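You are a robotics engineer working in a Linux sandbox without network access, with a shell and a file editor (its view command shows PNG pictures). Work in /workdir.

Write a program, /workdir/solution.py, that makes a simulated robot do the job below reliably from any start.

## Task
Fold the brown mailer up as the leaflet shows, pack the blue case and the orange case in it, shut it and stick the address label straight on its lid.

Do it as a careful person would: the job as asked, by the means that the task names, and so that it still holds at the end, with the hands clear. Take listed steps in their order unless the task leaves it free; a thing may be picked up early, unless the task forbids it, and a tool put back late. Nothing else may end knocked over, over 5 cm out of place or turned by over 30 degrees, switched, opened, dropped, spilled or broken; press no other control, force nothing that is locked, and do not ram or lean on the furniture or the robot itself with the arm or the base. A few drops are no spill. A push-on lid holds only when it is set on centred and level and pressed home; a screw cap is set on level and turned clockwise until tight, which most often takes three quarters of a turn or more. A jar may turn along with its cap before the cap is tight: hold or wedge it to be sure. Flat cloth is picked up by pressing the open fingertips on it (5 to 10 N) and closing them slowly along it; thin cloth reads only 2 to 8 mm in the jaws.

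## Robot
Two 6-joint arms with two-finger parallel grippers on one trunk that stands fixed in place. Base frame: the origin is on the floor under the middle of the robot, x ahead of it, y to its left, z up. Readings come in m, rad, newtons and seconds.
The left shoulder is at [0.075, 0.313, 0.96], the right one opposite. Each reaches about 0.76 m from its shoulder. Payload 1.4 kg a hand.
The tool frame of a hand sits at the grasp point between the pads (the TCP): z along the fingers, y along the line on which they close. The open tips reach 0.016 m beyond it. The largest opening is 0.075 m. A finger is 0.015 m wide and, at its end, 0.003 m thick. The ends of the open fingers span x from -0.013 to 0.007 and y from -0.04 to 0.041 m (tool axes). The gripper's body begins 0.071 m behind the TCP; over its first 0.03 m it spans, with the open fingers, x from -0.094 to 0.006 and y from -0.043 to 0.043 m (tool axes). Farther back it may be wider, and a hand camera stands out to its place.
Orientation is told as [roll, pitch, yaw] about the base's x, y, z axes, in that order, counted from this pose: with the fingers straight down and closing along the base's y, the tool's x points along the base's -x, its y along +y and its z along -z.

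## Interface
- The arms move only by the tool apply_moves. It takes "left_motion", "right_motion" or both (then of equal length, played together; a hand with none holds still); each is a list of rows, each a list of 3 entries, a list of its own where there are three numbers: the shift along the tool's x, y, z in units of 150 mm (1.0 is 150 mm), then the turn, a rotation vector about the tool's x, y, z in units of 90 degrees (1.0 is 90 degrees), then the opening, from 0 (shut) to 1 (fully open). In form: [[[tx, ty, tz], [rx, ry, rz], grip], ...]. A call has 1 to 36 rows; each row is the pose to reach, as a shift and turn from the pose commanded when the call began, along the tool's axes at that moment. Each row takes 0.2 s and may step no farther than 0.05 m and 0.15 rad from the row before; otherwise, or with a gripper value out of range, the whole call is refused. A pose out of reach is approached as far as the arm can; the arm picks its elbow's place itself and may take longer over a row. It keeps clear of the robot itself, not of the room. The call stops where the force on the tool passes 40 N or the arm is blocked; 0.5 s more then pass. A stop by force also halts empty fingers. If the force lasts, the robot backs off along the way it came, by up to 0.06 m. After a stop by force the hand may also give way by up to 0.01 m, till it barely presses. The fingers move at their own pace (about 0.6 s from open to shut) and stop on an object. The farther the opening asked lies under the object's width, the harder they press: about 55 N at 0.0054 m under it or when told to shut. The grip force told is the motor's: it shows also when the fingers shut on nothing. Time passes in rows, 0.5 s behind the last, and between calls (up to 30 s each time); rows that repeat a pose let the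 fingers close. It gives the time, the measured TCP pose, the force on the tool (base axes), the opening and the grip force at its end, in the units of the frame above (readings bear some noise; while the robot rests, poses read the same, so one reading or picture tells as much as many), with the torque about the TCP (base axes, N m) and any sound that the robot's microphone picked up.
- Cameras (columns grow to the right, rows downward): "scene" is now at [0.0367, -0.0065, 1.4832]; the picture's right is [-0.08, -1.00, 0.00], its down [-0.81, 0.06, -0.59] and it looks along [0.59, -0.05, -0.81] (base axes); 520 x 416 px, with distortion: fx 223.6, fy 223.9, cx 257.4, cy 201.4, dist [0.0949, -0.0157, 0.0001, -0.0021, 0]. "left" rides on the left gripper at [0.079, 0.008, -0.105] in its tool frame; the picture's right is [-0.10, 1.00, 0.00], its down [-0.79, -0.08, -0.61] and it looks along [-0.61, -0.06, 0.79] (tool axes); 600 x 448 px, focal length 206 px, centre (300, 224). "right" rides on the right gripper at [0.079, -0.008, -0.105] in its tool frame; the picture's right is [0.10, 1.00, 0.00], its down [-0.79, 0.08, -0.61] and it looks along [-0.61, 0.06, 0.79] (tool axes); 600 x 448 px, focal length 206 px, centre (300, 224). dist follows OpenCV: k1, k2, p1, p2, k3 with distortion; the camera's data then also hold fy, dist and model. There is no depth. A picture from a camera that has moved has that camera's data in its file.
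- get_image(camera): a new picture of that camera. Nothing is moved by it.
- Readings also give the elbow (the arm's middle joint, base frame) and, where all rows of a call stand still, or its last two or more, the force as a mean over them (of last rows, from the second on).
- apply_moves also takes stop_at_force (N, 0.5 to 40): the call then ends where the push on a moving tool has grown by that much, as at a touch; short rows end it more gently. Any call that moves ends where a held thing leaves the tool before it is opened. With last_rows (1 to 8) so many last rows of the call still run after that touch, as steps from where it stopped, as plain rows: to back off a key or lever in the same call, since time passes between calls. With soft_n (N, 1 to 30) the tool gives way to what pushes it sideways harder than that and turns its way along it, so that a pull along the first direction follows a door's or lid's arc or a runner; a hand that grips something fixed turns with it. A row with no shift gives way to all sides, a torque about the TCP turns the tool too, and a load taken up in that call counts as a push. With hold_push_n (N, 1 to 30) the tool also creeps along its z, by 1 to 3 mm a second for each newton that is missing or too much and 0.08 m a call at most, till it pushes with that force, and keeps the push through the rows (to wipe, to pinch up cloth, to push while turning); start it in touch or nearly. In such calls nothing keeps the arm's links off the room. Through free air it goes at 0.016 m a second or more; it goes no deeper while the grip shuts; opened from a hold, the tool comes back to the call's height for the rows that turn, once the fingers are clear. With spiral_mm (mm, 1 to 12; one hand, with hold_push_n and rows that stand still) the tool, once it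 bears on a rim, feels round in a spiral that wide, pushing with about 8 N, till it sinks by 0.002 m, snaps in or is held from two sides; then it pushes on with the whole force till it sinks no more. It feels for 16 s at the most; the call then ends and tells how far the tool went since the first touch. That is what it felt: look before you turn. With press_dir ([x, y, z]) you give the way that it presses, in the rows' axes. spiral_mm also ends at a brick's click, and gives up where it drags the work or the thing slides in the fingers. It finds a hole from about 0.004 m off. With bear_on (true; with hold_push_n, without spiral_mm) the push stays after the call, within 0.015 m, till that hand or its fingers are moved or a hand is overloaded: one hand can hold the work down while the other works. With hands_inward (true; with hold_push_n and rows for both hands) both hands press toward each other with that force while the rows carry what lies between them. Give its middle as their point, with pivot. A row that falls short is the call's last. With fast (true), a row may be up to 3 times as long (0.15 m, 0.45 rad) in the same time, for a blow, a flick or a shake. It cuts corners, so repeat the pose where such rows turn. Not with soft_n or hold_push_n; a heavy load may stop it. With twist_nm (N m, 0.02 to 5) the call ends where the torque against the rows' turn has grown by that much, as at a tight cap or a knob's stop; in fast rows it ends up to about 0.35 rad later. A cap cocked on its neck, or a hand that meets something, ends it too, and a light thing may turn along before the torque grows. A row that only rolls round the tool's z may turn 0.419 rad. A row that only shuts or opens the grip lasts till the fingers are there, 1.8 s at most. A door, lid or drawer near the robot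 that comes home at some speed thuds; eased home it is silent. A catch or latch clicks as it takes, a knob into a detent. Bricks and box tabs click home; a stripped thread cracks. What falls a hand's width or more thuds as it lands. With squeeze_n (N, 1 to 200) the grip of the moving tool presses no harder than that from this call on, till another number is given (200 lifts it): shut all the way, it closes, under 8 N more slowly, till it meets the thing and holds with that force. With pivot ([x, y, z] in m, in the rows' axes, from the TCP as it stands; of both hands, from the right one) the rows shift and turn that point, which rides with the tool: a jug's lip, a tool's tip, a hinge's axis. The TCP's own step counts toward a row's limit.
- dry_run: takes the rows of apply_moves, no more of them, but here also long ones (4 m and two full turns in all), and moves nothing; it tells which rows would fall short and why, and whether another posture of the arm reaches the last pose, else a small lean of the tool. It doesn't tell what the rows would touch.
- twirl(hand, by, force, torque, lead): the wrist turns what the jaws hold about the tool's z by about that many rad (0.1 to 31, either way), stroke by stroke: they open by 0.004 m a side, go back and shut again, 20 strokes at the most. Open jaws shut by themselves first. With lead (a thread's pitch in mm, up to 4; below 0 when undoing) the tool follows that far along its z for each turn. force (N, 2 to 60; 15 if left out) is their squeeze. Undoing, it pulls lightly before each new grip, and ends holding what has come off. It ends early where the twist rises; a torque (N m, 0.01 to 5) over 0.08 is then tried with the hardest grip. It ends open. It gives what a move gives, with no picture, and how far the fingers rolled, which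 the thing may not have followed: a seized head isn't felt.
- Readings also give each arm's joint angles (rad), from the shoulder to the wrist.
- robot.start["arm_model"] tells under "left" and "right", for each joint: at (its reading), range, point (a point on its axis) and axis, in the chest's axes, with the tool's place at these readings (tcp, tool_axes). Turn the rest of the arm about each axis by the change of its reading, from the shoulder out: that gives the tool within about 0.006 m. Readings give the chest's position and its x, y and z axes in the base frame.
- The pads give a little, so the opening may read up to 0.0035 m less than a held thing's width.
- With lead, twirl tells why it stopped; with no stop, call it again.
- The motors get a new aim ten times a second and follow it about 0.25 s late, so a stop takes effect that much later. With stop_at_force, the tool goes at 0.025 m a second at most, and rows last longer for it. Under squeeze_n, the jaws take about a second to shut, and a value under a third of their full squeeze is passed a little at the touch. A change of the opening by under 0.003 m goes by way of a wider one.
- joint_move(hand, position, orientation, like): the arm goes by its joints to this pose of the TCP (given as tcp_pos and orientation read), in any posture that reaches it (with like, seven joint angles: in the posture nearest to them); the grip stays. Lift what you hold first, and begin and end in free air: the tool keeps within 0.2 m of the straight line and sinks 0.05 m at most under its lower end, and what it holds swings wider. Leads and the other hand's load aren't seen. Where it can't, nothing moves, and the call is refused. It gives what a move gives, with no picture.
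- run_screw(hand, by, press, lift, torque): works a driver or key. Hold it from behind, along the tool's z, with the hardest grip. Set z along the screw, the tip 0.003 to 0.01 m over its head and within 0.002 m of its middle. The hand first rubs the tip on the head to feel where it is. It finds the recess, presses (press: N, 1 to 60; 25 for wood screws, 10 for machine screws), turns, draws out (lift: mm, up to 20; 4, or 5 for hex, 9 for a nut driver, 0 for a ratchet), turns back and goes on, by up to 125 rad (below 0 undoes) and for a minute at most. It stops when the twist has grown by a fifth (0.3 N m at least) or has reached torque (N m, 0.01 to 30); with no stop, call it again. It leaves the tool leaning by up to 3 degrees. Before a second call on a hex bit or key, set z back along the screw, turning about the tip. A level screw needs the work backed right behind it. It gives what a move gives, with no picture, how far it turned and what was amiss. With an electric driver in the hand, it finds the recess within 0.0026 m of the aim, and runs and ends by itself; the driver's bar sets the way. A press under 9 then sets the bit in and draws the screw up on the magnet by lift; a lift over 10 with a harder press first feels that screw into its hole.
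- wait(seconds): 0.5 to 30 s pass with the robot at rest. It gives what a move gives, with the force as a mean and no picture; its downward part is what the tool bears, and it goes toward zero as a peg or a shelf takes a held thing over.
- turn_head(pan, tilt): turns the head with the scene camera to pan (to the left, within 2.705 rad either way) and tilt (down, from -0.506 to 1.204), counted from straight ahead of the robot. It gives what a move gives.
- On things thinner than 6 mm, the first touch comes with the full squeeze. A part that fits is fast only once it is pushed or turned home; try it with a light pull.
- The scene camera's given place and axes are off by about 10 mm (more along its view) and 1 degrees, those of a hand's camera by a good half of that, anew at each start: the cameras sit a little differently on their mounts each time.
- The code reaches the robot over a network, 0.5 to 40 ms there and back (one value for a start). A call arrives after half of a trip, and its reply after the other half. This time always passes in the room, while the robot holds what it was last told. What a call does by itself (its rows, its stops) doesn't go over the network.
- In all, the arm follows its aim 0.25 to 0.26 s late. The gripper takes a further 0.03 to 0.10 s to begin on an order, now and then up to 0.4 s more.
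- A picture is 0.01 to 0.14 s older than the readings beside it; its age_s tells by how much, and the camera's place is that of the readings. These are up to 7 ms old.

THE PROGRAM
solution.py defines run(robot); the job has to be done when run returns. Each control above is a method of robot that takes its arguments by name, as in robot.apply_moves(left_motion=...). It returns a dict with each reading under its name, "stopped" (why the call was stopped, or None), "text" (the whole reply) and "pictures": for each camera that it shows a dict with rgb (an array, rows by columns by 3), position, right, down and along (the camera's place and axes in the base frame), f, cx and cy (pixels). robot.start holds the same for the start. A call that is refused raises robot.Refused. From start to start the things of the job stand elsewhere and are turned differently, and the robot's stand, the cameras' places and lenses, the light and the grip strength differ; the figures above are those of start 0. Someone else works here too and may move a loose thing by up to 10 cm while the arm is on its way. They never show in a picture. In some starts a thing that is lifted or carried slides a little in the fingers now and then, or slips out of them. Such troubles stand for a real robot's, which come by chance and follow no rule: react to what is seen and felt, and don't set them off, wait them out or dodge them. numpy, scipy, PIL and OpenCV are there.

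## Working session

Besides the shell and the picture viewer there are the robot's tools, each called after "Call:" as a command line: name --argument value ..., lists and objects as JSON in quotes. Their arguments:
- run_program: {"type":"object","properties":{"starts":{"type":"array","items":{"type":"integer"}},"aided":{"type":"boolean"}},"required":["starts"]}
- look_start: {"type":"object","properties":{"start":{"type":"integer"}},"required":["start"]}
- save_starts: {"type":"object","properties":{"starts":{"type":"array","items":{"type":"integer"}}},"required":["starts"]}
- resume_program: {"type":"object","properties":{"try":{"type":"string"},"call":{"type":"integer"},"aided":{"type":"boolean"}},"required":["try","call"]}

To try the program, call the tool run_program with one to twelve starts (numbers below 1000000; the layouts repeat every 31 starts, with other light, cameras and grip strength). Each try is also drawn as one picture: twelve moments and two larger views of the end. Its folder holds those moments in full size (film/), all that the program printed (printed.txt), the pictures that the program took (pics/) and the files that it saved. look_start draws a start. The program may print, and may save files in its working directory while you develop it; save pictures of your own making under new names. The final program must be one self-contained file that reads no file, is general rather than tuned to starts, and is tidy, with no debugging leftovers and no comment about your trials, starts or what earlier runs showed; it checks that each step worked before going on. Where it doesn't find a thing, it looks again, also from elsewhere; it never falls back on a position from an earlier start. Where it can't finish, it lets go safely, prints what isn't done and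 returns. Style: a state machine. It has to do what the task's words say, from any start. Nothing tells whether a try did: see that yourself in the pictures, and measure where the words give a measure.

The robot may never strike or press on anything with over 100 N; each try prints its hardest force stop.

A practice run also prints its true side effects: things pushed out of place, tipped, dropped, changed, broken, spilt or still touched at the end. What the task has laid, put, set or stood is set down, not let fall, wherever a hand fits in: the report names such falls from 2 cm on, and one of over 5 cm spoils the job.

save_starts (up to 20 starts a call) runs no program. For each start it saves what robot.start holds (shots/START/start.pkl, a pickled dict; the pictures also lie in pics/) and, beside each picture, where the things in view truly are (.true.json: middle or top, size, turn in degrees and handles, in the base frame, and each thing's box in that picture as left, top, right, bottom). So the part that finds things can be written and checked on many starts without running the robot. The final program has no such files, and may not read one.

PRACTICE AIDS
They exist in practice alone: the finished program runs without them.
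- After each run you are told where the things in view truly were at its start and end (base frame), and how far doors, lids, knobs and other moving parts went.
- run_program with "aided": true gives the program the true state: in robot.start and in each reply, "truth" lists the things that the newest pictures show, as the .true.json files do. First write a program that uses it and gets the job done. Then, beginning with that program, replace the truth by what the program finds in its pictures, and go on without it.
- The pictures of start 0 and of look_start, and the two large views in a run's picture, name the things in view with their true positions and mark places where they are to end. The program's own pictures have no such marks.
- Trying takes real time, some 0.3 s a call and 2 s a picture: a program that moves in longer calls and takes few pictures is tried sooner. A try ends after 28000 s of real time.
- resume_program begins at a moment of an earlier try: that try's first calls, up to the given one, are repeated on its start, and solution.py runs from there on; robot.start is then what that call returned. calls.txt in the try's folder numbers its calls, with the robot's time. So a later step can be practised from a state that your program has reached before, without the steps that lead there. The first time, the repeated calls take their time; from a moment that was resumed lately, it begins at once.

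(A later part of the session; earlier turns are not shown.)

```bash
cd /workdir && cat src/c_model.py src/d_plan.py
```

```text
# ---------------------------------------------------------------- shapes of the mailer and the arms

CARD = 0.003
FLOOR_X, FLOOR_Y, EAR_X, WALL = 83.3, 49.4, 80.0, 55.2
LID_X, LID_Y, FLAP_Y = 72.0, 104.7, 200.2


def both_ways(half):
    return half + [(-x, y) for x, y in half[::-1] if x]


def panel_table():
    """Each panel: its parent, a point and the axis of its crease, and its outline in the flat blank (mm)."""
    panels = {
        "floor": (None, (0, FLOOR_Y), -EX, both_ways([(FLOOR_X, -FLOOR_Y), (FLOOR_X, FLOOR_Y)])),
        "front": ("floor", (0, -FLOOR_Y), -EX, both_ways([(0, -93.5), (8, -97), (12, -104), (80, -104), (80, -FLOOR_Y)])),
        "back": ("floor", (0, FLOOR_Y), EX, both_ways([(80, FLOOR_Y), (80, LID_Y)])),
        "lid": ("back", (0, LID_Y), EX, both_ways([(LID_X, LID_Y), (LID_X, FLAP_Y)])),
        "flap": ("lid", (0, FLAP_Y), EX, both_ways([(67.3, FLAP_Y), (67.3, 225), (64.5, 237), (57, 245), (45, 248)]))}
    ear = [(80, 52.7), (120, 52.7), (124.3, 57), (124.3, 87), (100, 101), (80, 102.5)]
    at_sides = {
        "front ear": ("front", EAR_X, [(x, -y) for x, y in ear[::-1]]),
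        "back ear": ("back", EAR_X, ear),
        "outer": ("floor", FLOOR_X, [(FLOOR_X, -51.2), (138.5, -51.2), (138.5, 51.2), (FLOOR_X, 51.2)]),
        "top": ("outer", 138.5, [(138.5, -47), (145, -47), (145, 47), (138.5, 47)]),
        "inner": ("top", 145, [(145, -46.7), (198.3, -44), (198.3, -9), (201, -9), (201, 9), (198.3, 9), (198.3, 44), (145, 46.7)]),
        "wing": ("lid", LID_X, [(72, 107), (80, 108), (90, 113.5), (105, 128.5), (117, 147), (117, 176.5), (72, 193)])}
    for hand in HANDS:
        s = -SIDE[hand]
        for name, (parent, crease, outline) in at_sides.items():
            parent = parent if parent in panels else hand + " " + parent
            panels[hand + " " + name] = (parent, (s * crease, 0), -s * EY, [(s * x, y) for x, y in outline[::s]])
    return {name: (parent, np.array([*point, 500 * CARD]) / 1000, axis, np.array([[x, y, 500 * CARD] for x, y in outline]) / 1000)
            for name, (parent, point, axis, outline) in panels.items()}


PANELS = panel_table()


class Thing:
    """Something on the table: its place in metres, its turns and folds in degrees. Its own points are in millimetres."""

    def __init__(self, **state):
        self.state = state
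        self.middle = np.array([self["x"], self["y"], TABLE + self["z"]])
        self.R = rot_z(self["yaw"] * DEG) @ rot_y(self["roll"] * DEG) @ rot_x(self["pitch"] * DEG)

    def __getitem__(self, name):
        return self.state.get(name, 0.0)

    def but(self, changes=None, **more):
        return type(self)(**self.state | (changes or {}) | more)

    def at(self, x, y, z):
        return self.middle + self.way(x, y, z) / 1000

    def way(self, x, y, z):
        return self.R @ np.array([x, y, z], float)

    def own(self, point):
        return (point - self.middle) @ self.R * 1000

    def placed(self, own, point, yaw):
        """The thing turned to a yaw, with one of its own points at a point of the table."""
        x, y = np.array(point[:2]) - rot_z(yaw * DEG)[:2, :2] @ own / 1000
        return self.but(x=x, y=y, yaw=yaw)

    def toward(self, other, t):
        return self.but(x=self["x"] + (other["x"] - self["x"]) * t, y=self["y"] + (other["y"] - self["y"]) * t,
                        yaw=self["yaw"] + wrap(other["yaw"] - self["yaw"], 360) * t)


class Block(Thing):
    """A box that stands on its middle point."""
    SIZE = np.zeros(3)

    def slabs(self):
        """The plates that it is made of: their axes, origin, outline in their middle plane and thickness."""
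        corners = np.array([(1, -1, 1), (1, 1, 1), (-1, 1, 1), (-1, -1, 1)]) * self.SIZE / 2
        return [(self.R, self.middle, corners, self.SIZE[2])]

    def distance(self, points):
        out = abs((points - self.middle) @ self.R - [0, 0, self.SIZE[2] / 2]) - self.SIZE / 2
        return np.linalg.norm(np.maximum(out, 0), axis=1) + np.minimum(out.max(1), 0)


class Case(Block):
    SIZE = np.array([0.044, 0.078, 0.017])


class Feeder(Block):
    SIZE = np.array([0.12, 0.118, 0.075])


class Label(Block):
    SIZE = np.array([0.05, 0.07, 0.0004])


class Mailer(Thing):
    """The blank with its folds. Its x runs to its right side, its y to the lid. "plate" lifts the floor off the back wall.
    With "propped", its height is such that its lowest corner touches the table."""

    def __init__(self, **state):
        super().__init__(**state)
        if self["propped"]:
            self.middle[2] += TABLE + CARD / 2 - min((outline @ R[2] + t[2]).min() for R, t, outline, _ in self.slabs())
            del self.frames

    @cached_property
    def frames(self):
        """For each panel the turn and shift that take it from the flat blank to its place in the room."""
        frames = {None: (self.R, self.middle)}
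        for name, (parent, point, axis, _) in PANELS.items():
            R, t = frames[parent]
            angle = self[name] + (self["plate"] if name in ("floor", "back") else 0)
            turn = rot(axis * angle * DEG)
            frames[name] = R @ turn, t + R @ (point - turn @ point)
        del frames[None]
        return frames

    def slabs(self):
        return [(R, t, PANELS[name][3], CARD) for name, (R, t) in self.frames.items()]

    def on(self, panel, x, y, z=1.5):
        """Where a point of the flat blank is now, and the axes of its panel."""
        R, t = self.frames[panel]
        return R @ [x, y, z] / 1000 + t, R


def polygon_distance(points, outline):
    """Distance of plane points from a polygon, below zero inside it."""
    a, d = outline[None, :, :2], (np.roll(outline, -1, 0) - outline)[None, :, :2]
    w = points[:, None, :2] - a
    t = np.clip(np.sum(w * d, 2) / np.sum(d * d, 2), 0, 1)
    distance = np.linalg.norm(w - t[..., None] * d, axis=2).min(1)
    crossing = ((w[..., 1] < 0) != (w[..., 1] < d[..., 1])) & (w[..., 0] < w[..., 1] * d[..., 0] / (d[..., 1] + 1e-12))
    return np.where(crossing.sum(1) % 2, -distance, distance)


def finger_balls():
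    """Balls (x, y, z, radius) that fill one finger, with its pad in the plane y = 0."""
    balls = []
    for z, flare in ((14.5, -7), (11, -11), (6, -16), (0, -21), (-8, -28), (-18, -37), (-30, -49), (-44, -66), (-60, -90)):
        r = min(1.5 + 0.13 * (14.5 - z), 11)
        balls += [(x, r, z, r) for x in np.linspace(flare + r, 6 - r, 2 + int((6 - flare) / (2 * r + 2)))]
    return np.array(balls + [(x, 11, -78, 13) for x in np.linspace(-81, -7, 4)]) / 1000


FINGER_BALLS = finger_balls()
HAND_BALLS = np.array([(x, y, -86, 16) for x in (-78, -55, -32, -10) for y in (-28, -9, 9, 28)]
                      + [(-44, 0, z, 31) for z in (-112, -135, -160, -185)]
                      + [(x, 0, -105, 12) for x in (0, 20, 40, 60)] + [(82, 0, -115, 27)]) / 1000


def arm_balls(hand, way):
    """Balls that fill an arm at a waypoint."""
    finger = FINGER_BALLS + [0, way.grip * OPENING / 2, 0, 0]
    balls = np.vstack([finger, finger * [1, -1, 1, 1], HAND_BALLS])
    balls[:, :3] = balls[:, :3] @ way.R.T + way.p
    points, axes = chain(hand, joints_for(hand, way.p, way.R))[2:]
    outward = SIDE[hand] * axes[4]
    links = [(*(points[4] + outward * d), 0.033) for d in (0.04, 0.065)] + [(*(points[3] + points[4]) / 2 + outward * 0.035, 0.036)]
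    links += [(*(points[3] + (points[2] - points[3]) * t), 0.042 + 0.015 * t) for t in np.linspace(0, 1, 8)]
    return np.vstack([balls, links])


def gap_between(a, b):
    return (np.linalg.norm(a[:, None, :3] - b[None, :, :3], axis=2) - a[:, 3:] - b[:, 3]).min()


# ---------------------------------------------------------------- finding a way through the room

PARK = {h: Way([0.3, 0.42 * SIDE[h], 1.0], DOWN, 1.0) for h in HANDS}
TRUNK_X, TRUNK_Z = 0.16, 0.87


def best_of(options, gaps_of, enough):
    """Of some (cost, option) pairs the one that gains most: its least gap, up to enough, less its cost. Also that gap."""
    best, gain, room = None, -np.inf, -np.inf
    for cost, option in sorted(options, key=lambda pair: pair[0]):
        if enough - cost <= gain:
            break
        least = enough
        for gap in gaps_of(option):
            least = min(least, gap)
            if least - cost <= gain:
                break
        else:
            best, gain, room = option, least - cost, least
    return best, room


class Space:
    """What one arm has to keep clear of."""

    def __init__(self, arm, blocks, mailer=None, other=None):
        self.arm, self.hand, self.blocks = arm, arm.hand, dict(blocks)
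        self.frames = mailer.frames if mailer else {}
        self.other = arm_balls(OTHER[arm.hand], other) if other else None

    def gaps(self, way):
        """The room that is left at a waypoint, to each thing."""
        balls = arm_balls(self.hand, way)
        points, radius = balls[:, :3], balls[:, 3]
        gaps = {"joints": 0.4 * self.arm.joint_margin(way), "table": (points[:, 2] - radius).min() - TABLE,
                "trunk": (np.maximum(points[:, 0] - TRUNK_X, points[:, 2] - TRUNK_Z) - radius).min() + 0.01}
        for name, block in self.blocks.items():
            gaps[name] = (block.distance(points) - radius).min()
        for name, (R, t) in self.frames.items():
            own = (points - t) @ R
            height = abs(own[:, 2] - CARD / 2)
            near = height - radius < 0.04
            if near.any():
                aside = np.maximum(polygon_distance(own[near], PANELS[name][3]), 0)
                gaps[name] = (np.hypot(aside, height[near]) - radius[near]).min() - CARD / 2
        if self.other is not None:
            gaps["other arm"] = gap_between(balls, self.other) - 0.01
        return gaps

    def gap(self, way, but=()):
        return min(gap for name, gap in self.gaps(way).items() if name not in but)

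    def line(self, a, b):
        """Waypoints from one pose to another: straight for the tool when they are close, else for the joints."""
        qa, qb = joints_for(self.hand, a.p, a.R), joints_for(self.hand, b.p, b.R)
        n = int(max(np.linalg.norm(b.p - a.p) / 0.025, abs(qb - qa).max() / 0.09)) + 1
        steps = np.linspace(0, 1, n + 1)[1:]
        if abs(qb - qa).max() < 0.9 and np.allclose(a.R, b.R):
            return [a.toward(b, t) for t in steps]
        return [Way(*chain(self.hand, qa + (qb - qa) * t)[:2], a.grip + (b.grip - a.grip) * t) for t in steps]

    def route(self, start, goal, margin=0.02):
        """A short clear chain of lines between two poses: by way of poses above and behind them, else of random ones."""
        if self.arm.joint_margin(goal) < -0.02:
            raise Trouble("a pose is out of the %s arm's reach" % self.hand)
        ends = [(end, min(margin, self.gap(end) - 0.002)) for end in (start, goal)]

        def clear(way):
            return self.gap(way) >= min([margin] + [gap + 0.1 * np.linalg.norm(way.p - end.p) for end, gap in ends])

        detours = [end.but(EZ * up - end.R[:, 2] * back + EY * SIDE[self.hand] * out) for end in (start, goal)
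                   for up, back, out in ((0.04, 0, 0), (0, 0.05, 0), (0.04, 0.08, 0), (0.1, 0, 0), (0.05, 0.02, 0.1))]
        detours += [Way([x, y * SIDE[self.hand], z], DOWN, goal.grip) for x, y, z in ((0.3, 0.42, 1.0), (0.33, 0.25, 0.95))]
        nodes, checked = [start, goal], {}
        random = np.random.default_rng(0)
        qa, qb = joints_for(self.hand, start.p, start.R), joints_for(self.hand, goal.p, goal.R)
        for spread in (0.1, 0.2, 0.3, 0.5, 0.7, 0):
            nodes += [way for way in detours if clear(way)]
            ways = self._search(nodes, checked, clear)
            if ways:
                return ways
            detours = [Way(*chain(self.hand, np.clip(qa + (qb - qa) * t + random.normal(0, spread, 6), Q_LOW + 0.08, Q_HIGH - 0.08))[:2],
                           goal.grip) for t in np.clip(random.uniform(-0.3, 1.3, 30), 0, 1)]
        raise Trouble("the %s arm finds no clear way" % self.hand)

    def _search(self, nodes, checked, clear):
        """The shortest way from the first node to the second, testing lines only as they come into question."""
        joints = np.array([joints_for(self.hand, way.p, way.R) for way in nodes]) * [1.5, 1.5, 1.5, 1, 1, 0.4]
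        cost = np.linalg.norm(joints[:, None] - joints, axis=2) + 0.2
        for leg in checked:
            if not checked[leg]:
                cost[leg] = np.inf
        for _ in range(120):
            length, before = dijkstra(cost, indices=0, return_predecessors=True)
            if not np.isfinite(length[1]):
                break
            legs, i = [], 1
            while i:
                legs.insert(0, (before[i], i))
                i = before[i]
            for leg in legs:
                if leg not in checked:
                    ways = self.line(nodes[leg[0]], nodes[leg[1]])
                    order = sorted(range(len(ways)), key=lambda k: (k % 4, k))
                    checked[leg] = ways if all(clear(ways[k]) for k in order) else None
                if not checked[leg]:
                    cost[leg] = np.inf
                    break
            else:
                return [way for leg in legs for way in checked[leg]]
```

```bash
cd /workdir && cat src/f_cell.py src/g_poses.py
```

```text
# ---------------------------------------------------------------- the robot at its table

CASES = ("blue", "orange")
FINGER_ENDS = np.array([[0.005, -0.039, TIP], [0.005, 0.039, TIP]])
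SHIFT_PER_WRIST_OFFSET = np.array([0.19, 0, -0.04])
LOOSE = {"x": 0.006, "y": 0.006, "yaw": 3}
ADRIFT = {"x": 0.008, "y": 0.008, "z": 0.012, "yaw": 2, "roll": 3, "pitch": 3}


def lean(tilt, toward):
    """The way that the fingers point when the wrist leans by some degrees toward an azimuth."""
    return rot_z(toward * DEG) @ rot_y(tilt * DEG) @ -EZ


def leanings(tilts, step=20):
    """Tool axes of many kinds, each with how far it leans."""
    return [(tilt, aim(lean(tilt, toward), rot_z(camera * DEG)[:, 0])) for tilt in tilts
            for toward in (range(0, 360, step) if tilt else [0]) for camera in range(0, 360, step)]


def camera_of(picture):
    return np.array(picture["position"], float), np.array([picture["right"], picture["down"], picture["along"]], float).T


class Cell(Rig):
    """The robot together with what it knows of the things on its table."""

    def __init__(self, robot):
        super().__init__(robot)
        self.mailer = self.bench = self.feeder = self.label = self.scene_camera = None
        self.cases, self.warmth, self.lens = {}, {}, {}
        for hand in HANDS:
            (p, R), (at, axes) = self[hand].read, camera_of(robot.start["pictures"][hand])
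            self.lens[hand] = R.T @ (at - p), R.T @ axes

    # ------------------------------------------------------------ going places

    def obstacles(self, but=()):
        things = self.cases | {"feeder": self.feeder, "bench": self.bench}
        return {name: thing for name, thing in things.items() if thing is not None and name not in but}

    def space(self, hand, mailer=None, other=None, but=()):
        return Space(self[hand], self.obstacles(but), None if "mailer" in but else mailer or self.mailer,
                     None if "other arm" in but else other or self[OTHER[hand]].now)

    def run(self, hand, *ways, **options):
        """Lead one hand through waypoints that nothing should stop it on."""
        self.run_both({hand: list(ways)}, **options)

    def run_both(self, paths, **options):
        if not self.move(paths, **options):
            raise Trouble("a move was stopped: %s" % (self.reply["stopped"] or "out of reach"))

    def go(self, hand, way, margin=0.02, **space):
        """Take a hand to a waypoint through free air."""
        self.run(hand, *self.space(hand, **space).route(self[hand].goal, way, margin), step=0.045, turn=0.14)

    def park(self, *hands):
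        for hand in hands or HANDS:
            if np.linalg.norm(self[hand].goal.p - PARK[hand].p) > 0.01:
                self.go(hand, PARK[hand])

    # ------------------------------------------------------------ looking

    def camera_at(self, hand, p, R):
        """Where a hand's camera is when its tool is at a pose."""
        arm, (at, axes) = self[hand], self.lens[hand]
        return p + R @ (arm.mount_p + arm.mount_R @ at), R @ arm.mount_R @ axes

    def look(self, camera="scene"):
        reply = self.robot.get_image(camera=camera)
        picture = reply["pictures"][camera]
        if camera == "scene":
            p, R = self.scene_camera or camera_of(picture)
        else:
            p, R = self.camera_at(camera, *self[camera].pose)
        view = View(picture, p, R, self.warmth.get(camera), np.vstack([arm_balls(h, self[h].now) for h in HANDS]))
        if view.warmth is None:
            view.warmth = self.warmth[camera] = table_warmth(view)
        dev_view(self, camera, view, reply)  #DEV
        return view

    def find_blank(self, view, free):
        """Look for the flat blank anywhere on the table."""
        rough, _ = search(view, Mailer(x=0.42), view.evidence("card"), range(0, 360, 6), (0.15, 0.7), (-0.35, 0.4), step=0.005)
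        return Fit(rough, [view], free)

    def find_case(self, name, view, x=(0.15, 0.78), y=(-0.35, 0.55)):
        start = Case(x=np.mean(x), y=np.mean(y))
        rough, filled = search(view, start, view.evidence(name), range(0, 180, 12), x, y, height=0.012, step=0.003)
        fit = Fit(rough, [view], {"x": 0.004, "y": 0.004, "yaw": 8}, name)
        note("case", name, "filled %.2f" % filled, fit)  #DEV
        return fit.thing if filled > 0.15 and fit.count > 12 and fit.share > 0.28 else None

    def find_label(self, view):
        """The white label on the dark feeder, from which it stands out toward the robot."""
        feeder, filled = search(view, Feeder(x=0.5, y=-0.3), view.evidence("dark"), range(0, 90, 10),
                                (self.bench.edge + 0.07, 0.78), (-0.5, 0.1), height=0.05)
        rough, bright = search(view, Label(x=feeder["x"], y=feeder["y"], z=0.075), view.evidence("bright"), range(-175, 0, 10),
                               (feeder["x"] - 0.07, feeder["x"]), (feeder["y"] - 0.06, feeder["y"] + 0.06), height=0.075, step=0.003)
        fit = Fit(rough, [view], {"x": 0.004, "y": 0.004, "yaw": 6}, "bright")
        note("label filled %.2f %.2f" % (filled, bright), fit)  #DEV
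        if filled < 0.05 or bright < 0.25 or fit.share < 0.5:
            raise Trouble("the label isn't to be seen")
        self.set_label(fit.thing)

    def set_label(self, label):
        x, y, _ = label.at(0, 48, 0)
        self.label, self.feeder = label, Feeder(x=x, y=y, yaw=label["yaw"])

    def survey(self, view):
        """Find the cases, the label with its feeder and the rest of what stands on the table."""
        for name in CASES:
            self.cases[name] = self.find_case(name, view)
        self.bench = Bench(view, [])
        self.find_label(view)
        things = [thing for thing in (self.mailer, self.feeder, self.label, *self.cases.values()) if thing]
        self.bench = Bench(view, things)

    # ------------------------------------------------------------ learning where the hands and cameras truly are

    def sighting_poses(self, hand, count):
        """Postures as different as can be from which a hand's camera sees much of the blank."""
        space, random = self.space(hand, other=PARK[OTHER[hand]]), np.random.default_rng(1)
        rim, poses = carried(self.mailer.slabs(), *rim_of(self.mailer, 0.03)[:2]), []
        for _ in range(6000):
            tip = self.mailer.at(0, 40, 0) + random.uniform([-0.17, -0.12, 0.07], [0.12, 0.3, 0.17]) * [1, SIDE[hand], 1]
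            way = at_tip(tip, aim(lean(random.uniform(0, 70), random.uniform(0, 360)), random.normal(size=3) * [1, 1, 0]), 1.0)
            at, axes = self.camera_at(hand, way.p, way.R)
            x, y, z = ((rim - at) @ axes).T
            seen = (z > 0.08) & (z < 0.4) & (abs(x) < 1.3 * z) & (y > -z) & (y < 0.25 * abs(x) - 0.1 * z)
            if seen.mean() > 0.5 and space.gap(way) > 0.04:
                poses.append(way)
                if len(poses) == 8 * count:
                    break
        if len(poses) < count:
            raise Trouble("the %s hand finds too few places to look at the blank from" % hand)
        joints = np.array([joints_for(hand, way.p, way.R) for way in poses]) * [1.5, 1, 1, 1, 1.5, 0.7]
        apart = np.linalg.norm(joints[:, None] - joints, axis=2)
        chosen, tour = [apart.sum(1).argmin()], []
        while len(chosen) < count:
            chosen.append(apart[chosen].min(0).argmax())
        while chosen:
            tour.append(min(chosen, key=lambda k: apart[tour[-1], k] if tour else 0))
            chosen.remove(tour[-1])
        return [poses[k] for k in tour]

    def sight_blank(self, view):
        """The pose of a view's camera in the blank's own frame, or None if the blank isn't well seen."""
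        m = self.mailer
        rough, _ = search(view, m, view.evidence("card"), range(-9, 10, 3), (m["x"] - 0.08, m["x"] + 0.08),
                          (m["y"] - 0.08, m["y"] + 0.08), step=0.005)
        for start in (m, rough):
            fit = Fit(start, [view], ADRIFT)
            fit = Fit(fit.thing, [view], {name: size / 2 for name, size in ADRIFT.items()})
            if fit.count > 90 and fit.share > 0.8:
                return fit.thing.own(view.p) / 1000, fit.thing.R.T @ view.R

    def calibrate(self, count=11):
        """Work out the errors of the joints and of the cameras' mounts from many pictures of the flat blank."""
        shots, tips = [], {h: [] for h in HANDS}
        first = self.sight_blank(self.look())
        for hand in HANDS:
            for way in self.sighting_poses(hand, count):
                self.go(hand, way, margin=0.035)
                view = self.look(hand)
                shots.append([hand, sagged(hand, joints_for(hand, *self[hand].read)), view, None])
                ends = fingertips(view.rgb)
                if ends is not None:
                    tips[hand].append((ends - view.centre) / view.focal)
            self.park(hand)
        last = self.sight_blank(self.look())
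        if not first or not last or np.linalg.norm(first[0] - last[0]) > 0.012:
            raise Trouble("the blank didn't lie still while it was looked at")
        for _ in range(3):
            for shot in shots:
                hand, q, view, sighting = shot
                view.p, view.R = self.camera_by_joints(hand, q)
                shot[3] = sighting or self.sight_blank(view)
            self.solve_errors([(hand, q, *sighting) for hand, q, _, sighting in shots if sighting], tips)
            if all(shot[3] for shot in shots):
                break
        note("sightings", [sum(1 for shot in shots if shot[0] == h and shot[3]) for h in HANDS], [len(tips[h]) for h in HANDS])  #DEV
        if any(not tips[h] or sum(1 for shot in shots if shot[0] == h and shot[3]) < 6 for h in HANDS):
            raise Trouble("the hands' cameras saw too little")
        self.scene_camera = self.mailer.at(*last[0] * 1000), self.mailer.R @ last[1]

    def camera_by_joints(self, hand, q):
        p, R = chain(hand, q + self[hand].offsets)[:2]
        return self.camera_at(hand, p + self[hand].shift, R)

    def solve_errors(self, sightings, tips):
        """Fit the blank's place and each arm's joint offsets, shift and camera mount to the sightings and the fingertips."""
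        def adopt(values):
            for arm, v in zip(self.arms.values(), values[3:].reshape(2, 15)):
                arm.offsets, arm.shift = v[:6], v[6:9] + v[3] * SHIFT_PER_WRIST_OFFSET
                arm.mount_p, arm.mount_R = v[9:12], rot(v[12:])
            self.mailer = self.mailer.but(x=values[0], y=values[1], yaw=values[2])

        def misses(values):
            adopt(values)
            out = [(values - usual) / spread]
            for hand, q, at, axes in sightings:
                p, R = self.camera_by_joints(hand, q)
                turn = rotvec(R @ (self.mailer.R @ axes).T)
                out += [(p - self.mailer.at(*at * 1000) + np.cross(turn, -EZ * at[2])) / 0.001, turn / (0.3 * DEG)]
            for hand in HANDS:
                if tips[hand]:
                    p, R = self.camera_at(hand, np.zeros(3), np.eye(3))
                    ends = (FINGER_ENDS - p) @ R
                    out.append((ends[:, :2] / ends[:, 2:] - np.median(tips[hand], 0)).ravel() / 0.0015)
            return np.concatenate(out)

        usual = np.r_[self.mailer["x"], self.mailer["y"], self.mailer["yaw"], np.tile(np.r_[USUAL_OFFSETS, USUAL_SHIFT, np.zeros(6)], 2)]
        spread = np.r_[0.03, 0.03, 3, np.tile([0.008, 0.008, 0.012, 0.05, 0.03, 0.04] + [0.004] * 3 + [0.008] * 3 + [0.012] * 3, 2)]
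        solution = least_squares(misses, usual, x_scale=spread, loss="soft_l1", f_scale=1.5, max_nfev=20)
        adopt(solution.x)
        note("solved rms %.2f" % np.sqrt(np.mean(solution.fun ** 2)), *[(np.degrees(a.offsets), a.shift * 1e3) for a in self.arms.values()])  #DEV
        for arm in self.arms.values():
            arm.goal = Way(*arm.pose, arm.goal.grip)


# ---------------------------------------------------------------- waypoints on the mailer (degrees and millimetres)

FRONT_GRASP = (42, 19, 33)
SIDE_SWING = {"left": 25, "right": 28}


def heading(azimuth, rise, swing=0, camera=1):
    """Tool axes with one pad above the other: the wrist lies toward an azimuth, raised, then swung toward the camera's side."""
    return rot_z(azimuth * DEG) @ aim(lean(90 - rise, 0), EY * camera) @ rot_y(-swing * DEG)


def across(hand, forward, outward):
    """Tool axes with the jaws across the front and back of the box, leaning to its front and to the hand's own side."""
    s = -SIDE[hand]
    return rot_x(forward * DEG) @ rot_y(s * outward * DEG) @ aim(-EZ, s * EX)


def astride(hand, outward, forward):
    """Tool axes with the jaws across a side wall, leaning to the hand's own side and to the front."""
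    return rot_y(-SIDE[hand] * outward * DEG) @ rot_x(forward * DEG) @ aim(-EZ, -EY)


def finger_toward(R, way):
    return np.sign(R[:, 1] @ way)


def turned(way, point, vector, shift=(0, 0, 0)):
    Q = rot(vector)
    return Way(point + Q @ (way.p - point) + shift, Q @ way.R, way.grip, way.push)


def side_folds(hand, outer, rolled):
    """The folds of a side: its outer wall, and the two creases that roll the inner wall over it."""
    return {hand + " outer": outer, hand + " top": rolled / 2, hand + " inner": rolled / 2}


def side_done(hand):
    return side_folds(hand, 90, 180) | {hand + " front ear": 89, hand + " back ear": 89, "back": 83}


def end_way(m, lift, r, tilt, grip, above=0, inward=0, up=0, down=0):
    """The left hand's lower fingertip at the end of the flat left side, which is lifted by an angle."""
    along, normal = rot_y(lift * DEG) @ -EX, rot_y(lift * DEG) @ EZ
    R = m.R @ heading(180, 90 - tilt)
    return at_tip(m.at(*[-FLOOR_X, -24, 1.5] + along * r + normal * above), R, grip, finger_toward(R, -EZ),
                  m.way(*normal * up - along * inward - EZ * down))


def lifted_way(m):
    """The left hand holding the end of the left side so high that the front wall stands out into the air."""
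    return at_tip(m.at(-187, -20, 100), m.R @ rot_x(-22 * DEG) @ heading(180, 5), push=(0, 0, 0.3))


def hanging(m):
    """The blank as it hangs from that hand, with its flap on the table."""
    x, y, _ = m.at(-4, 0, 0)
    return m.but(x=x, y=y, propped=1, roll=2, pitch=-20)


def handover_way(m, lifted, grip):
    """The right hand round the front wall of the hanging blank."""
    x, r, swing = FRONT_GRASP
    return at_tip(lifted.on("front", x, -FLOOR_Y - r)[0], m.R @ heading(-95, 27, swing + 2), grip)


def front_way(m, grasp, push=(0, 0)):
    """The right hand on the front wall, wherever the folds put that. The push is to the back and up."""
    x, r, swing = grasp
    point, Q = m.on("front", x, -FLOOR_Y - r)
    return at_tip(point, Q @ heading(-90, 0, swing), push=m.way(0, *push))


def spun(m, to, t):
    """The mailer part of the way to another place, turning about the middle of its back crease."""
    return m.placed((0, FLOOR_Y), m.at(0, FLOOR_Y, 0) * (1 - t) + to.at(0, FLOOR_Y, 0) * t, m["yaw"] + (to["yaw"] - m["yaw"]) * t)


def side_way(m, hand, outer, rolled, tilt, r=38, y=-8, off=6, above=0, grip=0, press=0, pull=(0, 0)):
    """A fingertip on the outside of a side's inner wall, r from its crease. The pull is outward and up."""
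    s = -SIDE[hand]
    point, Q = m.but(side_folds(hand, outer, rolled)).on(hand + " inner", s * (145 + r), y, -off)
    R = m.R @ astride(hand, tilt, SIDE_SWING[hand])
    return at_tip(point + EZ * above / 1000, R, grip, finger_toward(R, m.R @ rot_y(s * tilt * DEG) @ EX * -s),
                  Q[:, 2] * press + m.way(s * pull[0], 0, pull[1]))


def side_grip(m, hand, grip=0, down=0):
    """The jaws round a finished side wall."""
    return at_tip(m.at(-SIDE[hand] * 80, 0, 14), m.R @ astride(hand, 0, 25), grip, push=-EZ * down)


def case_grip(case, grip):
    """The jaws round a case, leaning along it so that they can go down into the box with it."""
    return at_tip(case.at(0, 0, 8), case.R @ astride("left", 0, 25), grip)


def flap_grip(m, hand, tilt, r, grip, push=(0, 0)):
    """The jaws round the tuck flap, r from its crease. The push is to the back and up."""
    return at_tip(m.on("flap", -SIDE[hand] * 25, FLAP_Y + r)[0], m.R @ across(hand, tilt, 30), grip, push=m.way(0, *push))


def flap_press(m, tilt, grip, off=2, press=0, down=0):
    """The left hand's front fingertip on the outside of the tuck flap."""
    point, Q = m.on("flap", -12, FLAP_Y + 37, -off)
    R = m.R @ across("left", tilt, 35)
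    return at_tip(point, R, grip, finger_toward(R, m.way(0, -1, 0)), Q[:, 2] * press - EZ * down)


def flap_span(m, tilt, r, down, forward=0):
    """The left hand's front fingertip on the tuck flap and its other one on the lid, which keeps the flap bent."""
    point, (crease, Q) = m.on("flap", -12, FLAP_Y + r, 0)[0], m.on("lid", -12, FLAP_Y, 0)
    R = m.R @ across("left", tilt, 35)
    front = finger_toward(R, m.way(0, -1, 0))
    gap = (crease - point) @ Q[:, 2] / (-front * R[:, 1] @ Q[:, 2])
    return at_tip(point, R, gap / OPENING, front, m.way(0, -forward, -down))


def lid_press(m, off=0, press=0):
    """The right hand's closed fingertips on the lid."""
    point, Q = m.on("lid", 45, LID_Y + 75, -off)
    return at_tip(point, m.R @ across("right", 0, 40), push=Q[:, 2] * press)


def label_way(thing, x, y, z, grip, rise=25, down=0):
    """The right hand as it holds the label, in the label's own frame or in the box's."""
    return at_tip(thing.at(x, y, z), thing.R @ heading(-90, rise), grip, push=-EZ * down)


def wipe_way(m, x, y, z, down=0):
    return at_tip(m.at(x, y, z), m.R @ aim(lean(30, 160), -EX), push=-EZ * down)
```

```bash
cd /workdir && cat src/h_layout.py src/i_skills.py
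```

```text
# ---------------------------------------------------------------- choosing where on the table each piece of work is done

WALLS_UP = {"front": 90, "back": 75}
BOXED = side_done("left") | side_done("right") | {"front": 82}
WINGS_IN = {"left wing": 95, "right wing": 95}
SHUT = BOXED | WINGS_IN | {"front": 88, "back": 90, "lid": 90, "flap": 90}
LABEL_X = 18
BLANK_MIDDLE = np.array([0.0, 40.0])


def scoop_scenes(m):
    for r, tilt in ((123, 10), (124, 42), (98, 62)):
        yield m, {"left": end_way(m, 0, r, tilt, 0.3, above=-1)}


def handover_scenes(m):
    way = handover_way(m, hanging(m), 0.9)
    yield hanging(m), {"left": lifted_way(m), "right": way}
    yield hanging(m), {"left": lifted_way(m).back(0.04, 0.6), "right": way.back(0.06)}


def raising_scenes(m):
    for plate, front in ((20, 8), (50, 3), (84, 2)):
        yield m.but(plate=plate, front=front), {"right": front_way(m.but(plate=plate, front=front), FRONT_GRASP)}


def creasing_scenes(m):
    for plate in (84, 115, 145):
        yield m.but(plate=plate), {"right": front_way(m.but(plate=plate), FRONT_GRASP)}
    for turn in (25, 50):
        yield spun(m, m.but(yaw=m["yaw"] + turn), 1).but(plate=80), {}


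def side_scenes(m, hand):
    m = m.but(WALLS_UP | (side_done("left") if hand == "right" else {}))
    holder = {"right": front_way(m, FRONT_GRASP)} if hand == "left" else {"left": side_grip(m, "left")}
    yield m, holder | {hand: side_way(m, hand, 0, 0, 60, r=78, above=20)}
    for outer, rolled, tilt, grip in ((50, 0, 42, 0), (92, 30, 5, 0), (92, 95, 0, 0.8), (92, 180, 0, 0.2)):
        yield m.but(side_folds(hand, outer, rolled)), {hand: side_way(m, hand, outer, rolled, tilt, grip=grip)}
    if hand == "left":
        yield m.but(front=8, plate=40), {"right": front_way(m.but(front=8, plate=40), FRONT_GRASP)}


def closing_scenes(m):
    m = m.but(BOXED)
    for hand in HANDS:
        yield m, {hand: flap_grip(m.but(flap=10), hand, 25, 14, 0.8).back(0.05)}
    yield m, {"right": flap_grip(m.but(lid=-24, flap=118), "right", 85, 12, 0)}
    yield m, {"left": flap_press(m.but(flap=60), 5, 1, off=25)}
    yield m, {"left": flap_span(m.but(back=90, lid=73, flap=104), 20, 26, 0), "right": lid_press(m.but(lid=84))}
    for x in (-30, 30):
        yield m, {"left": case_grip(Case(x=m.at(x, 0, 0)[0], y=m.at(x, 0, 0)[1], yaw=m["yaw"]), 0.7)}
    yield m, {"right": label_way(m, LABEL_X, -40, 68, 0.16), "left": wipe_way(m, LABEL_X, 30, 58)}


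# For each piece of work: where the mailer best lies for it (x, y, yaw), and some moments of it.
STATIONS = {
    "scoop": ((0.43, 0.08, -70), scoop_scenes),
    "handover": ((0.445, 0.11, -58), handover_scenes),
    "raising": ((0.425, 0.08, -66), raising_scenes),
    "creasing": ((0.385, 0.153, -150), creasing_scenes),
    "left": ((0.432, 0.05, -78), lambda m: side_scenes(m, "left")),
    "right": ((0.44, 0.12, -85), lambda m: side_scenes(m, "right")),
    "closing": ((0.4, 0.06, -90), closing_scenes)}


def rim_points(thing, step=0.02):
    slabs = thing.slabs()
    corners = [outline @ R.T + t for R, t, outline, _ in slabs]
    return np.vstack(corners + [carried(slabs, *rim_of(thing, step)[:2])])


BLANK_RIM = rim_points(Mailer(), 0.03) - [0, 0, TABLE]


def blank_between(a, b, t):
    """The flat blank part of the way between two places, turning about its middle."""
    return a.placed(BLANK_MIDDLE, a.at(*BLANK_MIDDLE, 0) * (1 - t) + b.at(*BLANK_MIDDLE, 0) * t, a["yaw"] + (b["yaw"] - a["yaw"]) * t)


def strokes_between(a, b):
    """The places at which the strokes end that slide the blank from one place to another."""
    n = max(abs(b["yaw"] - a["yaw"]) / 52, np.linalg.norm(b.at(*BLANK_MIDDLE, 0) - a.at(*BLANK_MIDDLE, 0)) / 0.17)
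    return [blank_between(a, b, k / np.ceil(n)) for k in range(1, int(np.ceil(n)) + 1)] if n > 0.02 else []


def swept(places):
    """The blank's rim all along its way through some places."""
    steps = [blank_between(a, b, t) for a, b in zip(places, places[1:]) for t in (0.2, 0.4, 0.6, 0.8, 1)]
    return [BLANK_RIM @ m.R.T + m.middle for m in steps]


class Layout(Cell):
    """The robot with a plan of its table."""

    def __init__(self, robot):
        super().__init__(robot)
        self.stations = {}

    def scene_gaps(self, scenes, but=()):
        """The room that the mailer and the arms have in some scenes: to other things, to the joints' stops and on the table."""
        things = self.obstacles(but)
        for m, ways in scenes:
            for hand, way in ways.items():
                yield 0.012 + 0.15 * self[hand].joint_margin(way) if self[hand].joint_margin(way) > 0 else self[hand].joint_margin(way)
                yield Space(self[hand], things).gap(way, ("table", "joints"))
                if way.tip[2] < TABLE + 0.012 and hand == "left":
                    yield way.tip[0] - self.bench.edge
            rim = rim_points(m, 0.04)
            yield min(thing.distance(rim).min() for thing in things.values())
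            yield min(m.at(x, -FLOOR_Y, 0)[0] for x in (-FLOOR_X, FLOOR_X)) - self.bench.edge + 0.025 + m["z"] + m["plate"]

    def choose_station(self, name, but=()):
        (x, y, yaw), scenes = STATIONS[name]
        options = [(0.06 * np.hypot(dx, 0.6 * dy) + 1.5e-4 * abs(turn), Mailer(x=x + dx, y=y + dy, yaw=yaw + turn))
                   for dx in np.arange(-0.04, 0.081, 0.01) for dy in np.arange(-0.06, 0.141, 0.02) for turn in range(-15, 16, 5)]
        self.stations[name], room = best_of(options, lambda m: self.scene_gaps(scenes(m), but), 0.022)
        note("station", name, self.stations[name], "room %.0f" % (room * 1000))  #DEV

    def slide_path(self, but=()):
        """The places through which the blank slides to the first station in few strokes and clear of everything."""
        start, goal, things = self.mailer, self.stations["scoop"], self.obstacles(but).values()
        options, short = [], wrap(goal["yaw"] - start["yaw"], 360)
        for turn in (short, short - 360 * np.sign(short)) if abs(short) > 120 else (short,):
            end = goal.but(yaw=start["yaw"] + turn)
            stops = [[]] + [[start.placed(BLANK_MIDDLE, (x, y), start["yaw"] + turn * t) for t in shares]
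                            for x in np.arange(0.37, 0.55, 0.035) for y in np.arange(-0.04, 0.22, 0.035) for shares in ((0.2,), (0.5,), (0, 1))]
            for places in ([start, *between, end] for between in stops):
                path = [start] + [m for a, b in zip(places, places[1:]) for m in strokes_between(a, b)]
                length = sum(np.linalg.norm(b.at(*BLANK_MIDDLE, 0) - a.at(*BLANK_MIDDLE, 0)) for a, b in zip(path, path[1:]))
                options.append((0.003 * len(path) + 0.02 * length, path))

        def gaps(path):
            yield min(m.at(*BLANK_MIDDLE, 0)[0] for m in path[1:] or path) - self.bench.edge - 0.05
            for k, rim in enumerate(swept(path)):
                yield min(thing.distance(rim).min() for thing in things) + (0.008 if k == 0 else 0)

        path, room = best_of(options, gaps, 0.02)
        note("slide path", *path[1:], "room %.0f" % (room * 1000))  #DEV
        return path

    def work_balls(self):
        """Balls that fill what the mailer and the hands will sweep near the table."""
        parts = [np.c_[rim, np.zeros(len(rim))] for rim in swept(self.slide_path(but=CASES))]
        for name, (_, scenes) in STATIONS.items():
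            for m, ways in scenes(self.stations[name]):
                rim = rim_points(m)
                parts += [np.c_[rim, np.zeros(len(rim))]] + [arm_balls(hand, way) for hand, way in ways.items()]
        balls = np.vstack(parts)
        return balls[balls[:, 2] - balls[:, 3] < TABLE + 0.05]

    def case_room(self, name, case, mailer):
        """The room that the left hand has for taking up a case from the end that it leans to."""
        space = self.space("left", mailer, but=(name, "other arm"))
        ways = [case_grip(case, 0.9).but(EZ * up) for up in (0, 0.05)]
        flat = [panel for panel, (R, t) in space.frames.items() if R[2, 2] > 0.99 and t[2] < TABLE + 0.004]
        return min(space.gap(way, ["table"] + flat) for way in ways)

    def parking_place(self, name, balls):
        """A place for a case that is out of the way, and from which it can be packed later."""
        case, box, rim = self.cases[name], self.stations["closing"].but(BOXED), rim_points(self.mailer)
        others = self.obstacles([name]).values()
        options = [(0.01 * np.hypot(x - case["x"], y - case["y"]) + 3e-5 * abs(yaw + 90), Case(x=x, y=y, yaw=yaw))
                   for x in np.arange(self.bench.edge + 0.04, 0.68, 0.015) for y in np.arange(0.1, 0.56, 0.015) for yaw in (-150, -120, -90, -60, -35)]

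        def gaps(place):
            yield (place.distance(balls[:, :3]) - balls[:, 3]).min()
            yield place.distance(rim).min()
            corners = rim_points(place)
            yield min(thing.distance(corners - EZ * 0.006).min() for thing in others) + 0.005
            yield corners[:, 0].min() - self.bench.edge + 0.015
            yield self.case_room(name, place, box) + 0.008
            yield self.case_room(name, place, self.mailer) + 0.008

        place, room = best_of(options, gaps, 0.025)
        note("parking", name, place, "room %.0f" % (room * 1000))  #DEV
        return place, room


# ---------------------------------------------------------------- small skills that the steps share

class Moved(Trouble):
    """A thing isn't where it was a moment ago."""


def apart(a, b):
    """About how far the rim of a thing is from where it was."""
    return np.linalg.norm(a.middle - b.middle) + 0.1 * abs(wrap(a["yaw"] - b["yaw"], 360)) * DEG


class Skills(Layout):
    def fold(self, changes=None, **more):
        self.mailer = self.mailer.but(changes, **more)

    def measure(self, free=None, cameras=("scene",)):
        """Lay the mailer as it is believed to be onto new pictures, and keep the result if it fits them."""
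        views = [self.look(camera) for camera in cameras]
        fit = Fit(self.mailer, views, LOOSE | (free or {}))
        if fit.share < 0.7:
            m = self.mailer
            rough, _ = search(views[0], m, views[0].evidence("card"), range(-40, 41, 5), (m["x"] - 0.13, m["x"] + 0.13), (m["y"] - 0.13, m["y"] + 0.13))
            fit = max(fit, Fit(rough, views, LOOSE | (free or {})), key=lambda fit: fit.count)
        dev_fit(self, fit, free, views)  #DEV
        if fit.share < 0.5 or fit.count < 25:
            raise Trouble("the mailer doesn't look as it should")
        self.mailer = fit.thing
        return self.mailer

    def confirm(self, free=None):
        """Make sure that the mailer has stayed in its place while the hands came near."""
        before = self.mailer
        if apart(self.measure(free), before) > 0.012:
            raise Moved("the mailer has been moved")
        return self.mailer

    def best_axes(self, hand, scenes, touching, usual, tilts):
        """Axes for a closed hand whose tip is to follow some points: (mailer, point, way of the other hand) for each moment."""
        spaces = [self.space(hand, m, other) for m, _, other in scenes]

        def gaps(R):
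            ways = [at_tip(point, R) for _, point, _ in scenes]
            for way in ways:
                yield 0.2 * self[hand].joint_margin(way)
            for space, way in zip(spaces, ways):
                yield min(gap + 0.014 * (name in touching) for name, gap in space.gaps(way).items())

        R, room = best_of([(0.003 * np.linalg.norm(R - usual), R) for _, R in leanings(tilts)], gaps, 0.012)
        note("axes", hand, touching[0], "room %.0f off %.0f" % (room * 1000, np.linalg.norm(rotvec(usual.T @ R)) / DEG))  #DEV
        if room < -0.004:
            raise Trouble("the %s hand has no room at the %s" % (hand, touching[0]))
        return R

    def press_on(self, way, hand, force):
        """Come down on a waypoint gently from just above it, and bear on it."""
        self.run(hand, way.but(EZ * 0.01), way.but(EZ * 0.004), way, way.but(push=-2 * EZ), way.but(push=-force * EZ), step=0.008, ramp=3)

    def ease(self, hand):
        """Take the push off a hand; gives its waypoint."""
        way = self[hand].goal.but(push=(0, 0, 0))
        self.run(hand, way, ramp=5)
        return way

    def lift_off(self, hand, height=0.03):
        self.run(hand, self.ease(hand).but(EZ * height))

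    def let_go(self, hand, grip, distance):
        way = self.ease(hand)
        self.run(hand, way.but(grip=grip), rest=1, squeeze_n=200)
        self.run(hand, way.back(distance, grip))

    def shut(self, hand, squeeze=200, way=None):
        """Close the jaws; gives the millimetres that are left between them."""
        self.run(hand, (way or self[hand].goal).but(grip=0), rest=2, squeeze_n=squeeze)
        return self[hand].gap * 1000

    def follow(self, hand, steps, limit):
        """Lead a hand through (waypoint, panel axes) pairs, adding up to a limit the force that its lag shows to be missing."""
        extra = np.zeros(3)
        for way, Q in steps:
            self.run(hand, way.but(push=way.push + Q @ extra), step=0.015)
            extra += 0.7 * Q.T @ self[hand].stiffness(way) @ (way.tip - self[hand].tip())
            extra *= min(1, limit / np.linalg.norm(extra))

    def overbend(self, hand, panel, spot, top, force, usual, tilts, other_states=()):
        """Push a small panel round its crease with the closed fingertips, far enough for it to stay upright."""
        m = self.mailer

        def on(angle, m=m):
            return m.but({panel: angle}).on(panel, *spot, -4.5)

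        angles = (-30, 0, 35, 70, 105, 135, top)
        scenes = [(state.but({panel: max(a, 0)}), on(a, state)[0], None) for state in (m, *other_states) for a in angles]
        R = self.best_axes(hand, scenes, (panel,), m.R @ usual, tilts)

        def way(angle, share=0.0):
            point, Q = on(angle)
            return at_tip(point, R, push=Q[:, 2] * force * share)

        self.go(hand, way(-33))
        self.run(hand, way(-5), way(12, 0.8), way(30, 1), step=0.012)
        self.follow(hand, [(way(a, 1), on(a)[1]) for a in (60, 90, 120, 140, top, top)], limit=2)
        self.wait(2)
        self.run(hand, way(130, 0.4), way(100), way(70), way(70).back(0.03), step=0.015)
        self.fold({panel: 90})

    def take_side(self, hand, down=12):
        way = side_grip(self.mailer, hand, 0.45)
        self.go(hand, way.back(0.075))
        self.run(hand, way, step=0.02)
        if not 5 < self.shut(hand, 50) < 16:
            raise Trouble("the %s hand didn't get hold of the side wall" % hand)
        self.run(hand, way.but(grip=0, push=-down * EZ), ramp=5)

    def carry_box(self, to):
        """Set the box down elsewhere with the left hand, which holds its side."""
        start, end = side_grip(self.mailer, "left"), side_grip(to, "left")
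        self.run("left", start, start.but(EZ * 0.012), end.but(EZ * 0.012), end, end.but(push=-4 * EZ), ramp=5, step=0.02)
        self.fold(x=to["x"], y=to["y"], yaw=to["yaw"])

    # ------------------------------------------------------------ the cases

    def spot_case(self, name):
        """Find a case with the scene camera, and failing that with the left hand's from above the table."""
        case = self.find_case(name, self.look())
        if case is None:
            self.park()
            case = self.find_case(name, self.look())
        for x, y in ((0.35, 0.3), (0.45, 0.1)):
            if case is None:
                self.go("left", Way([x, y, 1.0], DOWN @ rot_y(-0.5), 1.0))
                case = self.find_case(name, self.look("left"))
        if case is None:
            raise Trouble("the %s case isn't to be seen" % name)
        self.cases[name] = case

    def facing(self, name, case):
        """A case named from the end at which the left hand has more room, and that room."""
        ends = [case.but(yaw=case["yaw"] + turn) for turn in (0, 180)]
        return max(((end, self.case_room(name, end, self.mailer)) for end in ends), key=lambda pair: pair[1])

    def check_case(self, name, case):
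        """See from close by where a case lies exactly."""
        seen = self.find_case(name, self.look("left"), (case["x"] - 0.03, case["x"] + 0.03), (case["y"] - 0.03, case["y"] + 0.03))
        if seen:
            seen = seen.but(yaw=case["yaw"] + wrap(seen["yaw"] - case["yaw"], 180))
        if not seen or apart(seen, case) > 0.025:
            raise Moved("the %s case has been moved" % name)
        self.cases[name] = seen
        return seen

    def pull_case(self, name):
        """Draw a case that is hard to take hold of to a better place, with both fingertips on its top."""
        case, space = self.cases[name], self.space("left", but=(name, "other arm"))
        home = np.degrees(np.arctan2(*(shoulder("left") - case.middle)[1::-1]))
        things, rim = self.obstacles([name]).values(), rim_points(self.mailer, 0.01)

        def way(place, R, up=0.0, push=(0, 0, 0)):
            return at_tip(place.at(0, 0, 17) + EZ * up, rot_z((place["yaw"] - case["yaw"]) * DEG) @ R, 0.42, push=push)

        def gaps(option):
            R, place = option
            yield space.gap(way(case, R)) - 0.002
            yield space.gap(way(case, R, 0.04)) - 0.002
            yield space.gap(way(place, R)) - 0.002
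            for step in (case.toward(place, t) for t in (0.4, 0.7, 1)):
                yield min(step.distance(rim).min(), *(thing.distance(rim_points(step) - EZ * 0.006).min() for thing in things)) + 0.004
            yield place["x"] - self.bench.edge - 0.035
            yield self.facing(name, place)[1] - 0.004

        axes = [(1e-4 * tilt, aim(lean(tilt, home + side), rot_z((home + side) * DEG)[:, 0])) for tilt in (25, 40, 55) for side in (0, -30, 30)]
        places = [(0.03 * far + 5e-5 * (abs(turn) + abs(side)), case.but(x=case["x"] + far * np.cos((home + side) * DEG), y=case["y"] + far * np.sin((home + side) * DEG), yaw=case["yaw"] + turn))
                  for far in (0.03, 0.06, 0.09, 0.13, 0.17) for side in (0, -35, 35, -70, 70) for turn in (0, -30, 30)]
        (R, place), room = best_of([(a + b, (R, place)) for a, R in axes for b, place in places], gaps, 0.01)
        note("pull", name, case, place, "room %.0f" % (room * 1000))  #DEV
        if room < -0.004:
            raise Trouble("the %s case is out of reach" % name)
        self.go("left", way(case, R, 0.04))
        seen = self.check_case(name, case)
        case, place = seen, place.but(yaw=seen["yaw"] + place["yaw"] - case["yaw"])
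        self.press_on(way(case, R), "left", 6)
        drag = 2.7 * unit(place.middle - case.middle) - 6 * EZ
        self.run("left", *[way(case.toward(place, t), R, push=drag) for t in np.linspace(0, 1, 6)], step=0.015, rest=1)
        self.run("left", way(place, R, push=-6 * EZ), way(place, R), way(place, R, 0.05))
        self.cases[name] = place
        self.cases[name] = self.find_case(name, self.look("left"), (place["x"] - 0.06, place["x"] + 0.06), (place["y"] - 0.06, place["y"] + 0.06)) or place

    def take_case(self, name):
        """Close the left hand on a case; gives the case as it lies in the grip."""
        for _ in range(3):
            case, room = self.facing(name, self.cases[name])
            if room > 0.004:
                break
            self.pull_case(name)
        self.go("left", case_grip(case, 0.9).but(EZ * 0.05))
        case = self.check_case(name, case)
        self.run("left", case_grip(case, 0.9), step=0.015)
        if not 38 < self.shut("left", 35) < 48:
            self.run("left", case_grip(case, 1.0), rest=1, squeeze_n=200)
            self.run("left", case_grip(case, 1.0).but(EZ * 0.06))
            raise Moved("the left hand missed the %s case" % name)
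        del self.cases[name]
        return case

    def move_case(self, name, place):
        case = self.take_case(name)
        start, end = (case_grip(c, 0).but(EZ * 0.028) for c in (case, place))
        self.run("left", start, *self.space("left").line(start, end), step=0.03)
        self.run("left", end.but(-EZ * 0.022), case_grip(place, 0).but(push=-1.5 * EZ), step=0.01, rest=1)
        self.run("left", case_grip(place, 0.9), rest=1, squeeze_n=200)
        self.run("left", case_grip(place, 0.9).but(EZ * 0.05))
        self.cases[name] = place

    # ------------------------------------------------------------ sliding the flat blank

    def slide_stroke(self, to, force=6):
        """Slide the blank to another place under one fingertip of each hand."""
        m = self.mailer
        spots = [(x * s, y) for s in (1, -1) for x, y in ((110, 0), (110, 30), (110, -30), (170, 0), (100, -75), (55, -75), (100, 75),
                                                          (50, 130), (50, 175), (95, 160), (40, 222), (55, 0))] + [(0, -70), (0, 222), (0, 150)]

        def way(hand, spot, t, z=3, down=0, drag=0):
            here, ahead = (blank_between(m, to, k).at(*spot, z) for k in (t, t + 0.01))
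            return at_tip(here, aim(lean(20, SIDE[hand] * 135), -EX), push=down * (drag * unit(ahead - here + 1e-9) - EZ))

        def room(hand, spot):
            space, ways = self.space(hand, but=("mailer", "other arm")), [way(hand, spot, t) for t in (0, 0.5, 1)]
            return min(min(space.gap(w, ["table"]), w.tip[0] - self.bench.edge - 0.005) for w in ways)

        def spread(pair):
            return min(0.28, *((way("left", pair[0], t).p - way("right", pair[1], t).p)[1] for t in (0, 0.5, 1)))

        usable = [[spot for spot in spots if room(hand, spot) > 0.012] for hand in HANDS]
        pair = max(((a, b) for a in usable[0] for b in usable[1]), key=spread, default=None)
        if pair is None or spread(pair) < 0.1:
            raise Trouble("the hands find no places on the blank to slide it by")
        chosen = dict(zip(HANDS, pair))
        for hand in sorted(HANDS, key=lambda h: SIDE[h] * (self[h].goal.p - way(h, chosen[h], 0).p)[1]):
            self.go(hand, way(hand, chosen[hand], 0, 35))
        m = self.confirm()
        n = int(max(np.linalg.norm(way(h, chosen[h], 1).p - way(h, chosen[h], 0).p) for h in HANDS) / 0.014) + 2
        self.run_both({h: [way(h, s, 0, 18), way(h, s, 0, 8), way(h, s, 0), way(h, s, 0, down=force)] for h, s in chosen.items()}, step=0.012)
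        self.run_both({h: [way(h, s, t, down=force, drag=0.62) for t in np.linspace(0, 1, n)] for h, s in chosen.items()}, rest=1)
        self.run_both({h: [way(h, s, 1, down=force), way(h, s, 1), way(h, s, 1, 40)] for h, s in chosen.items()}, ramp=3)
        self.mailer = to
        self.measure({"x": 0.01, "y": 0.01, "yaw": 5})
```

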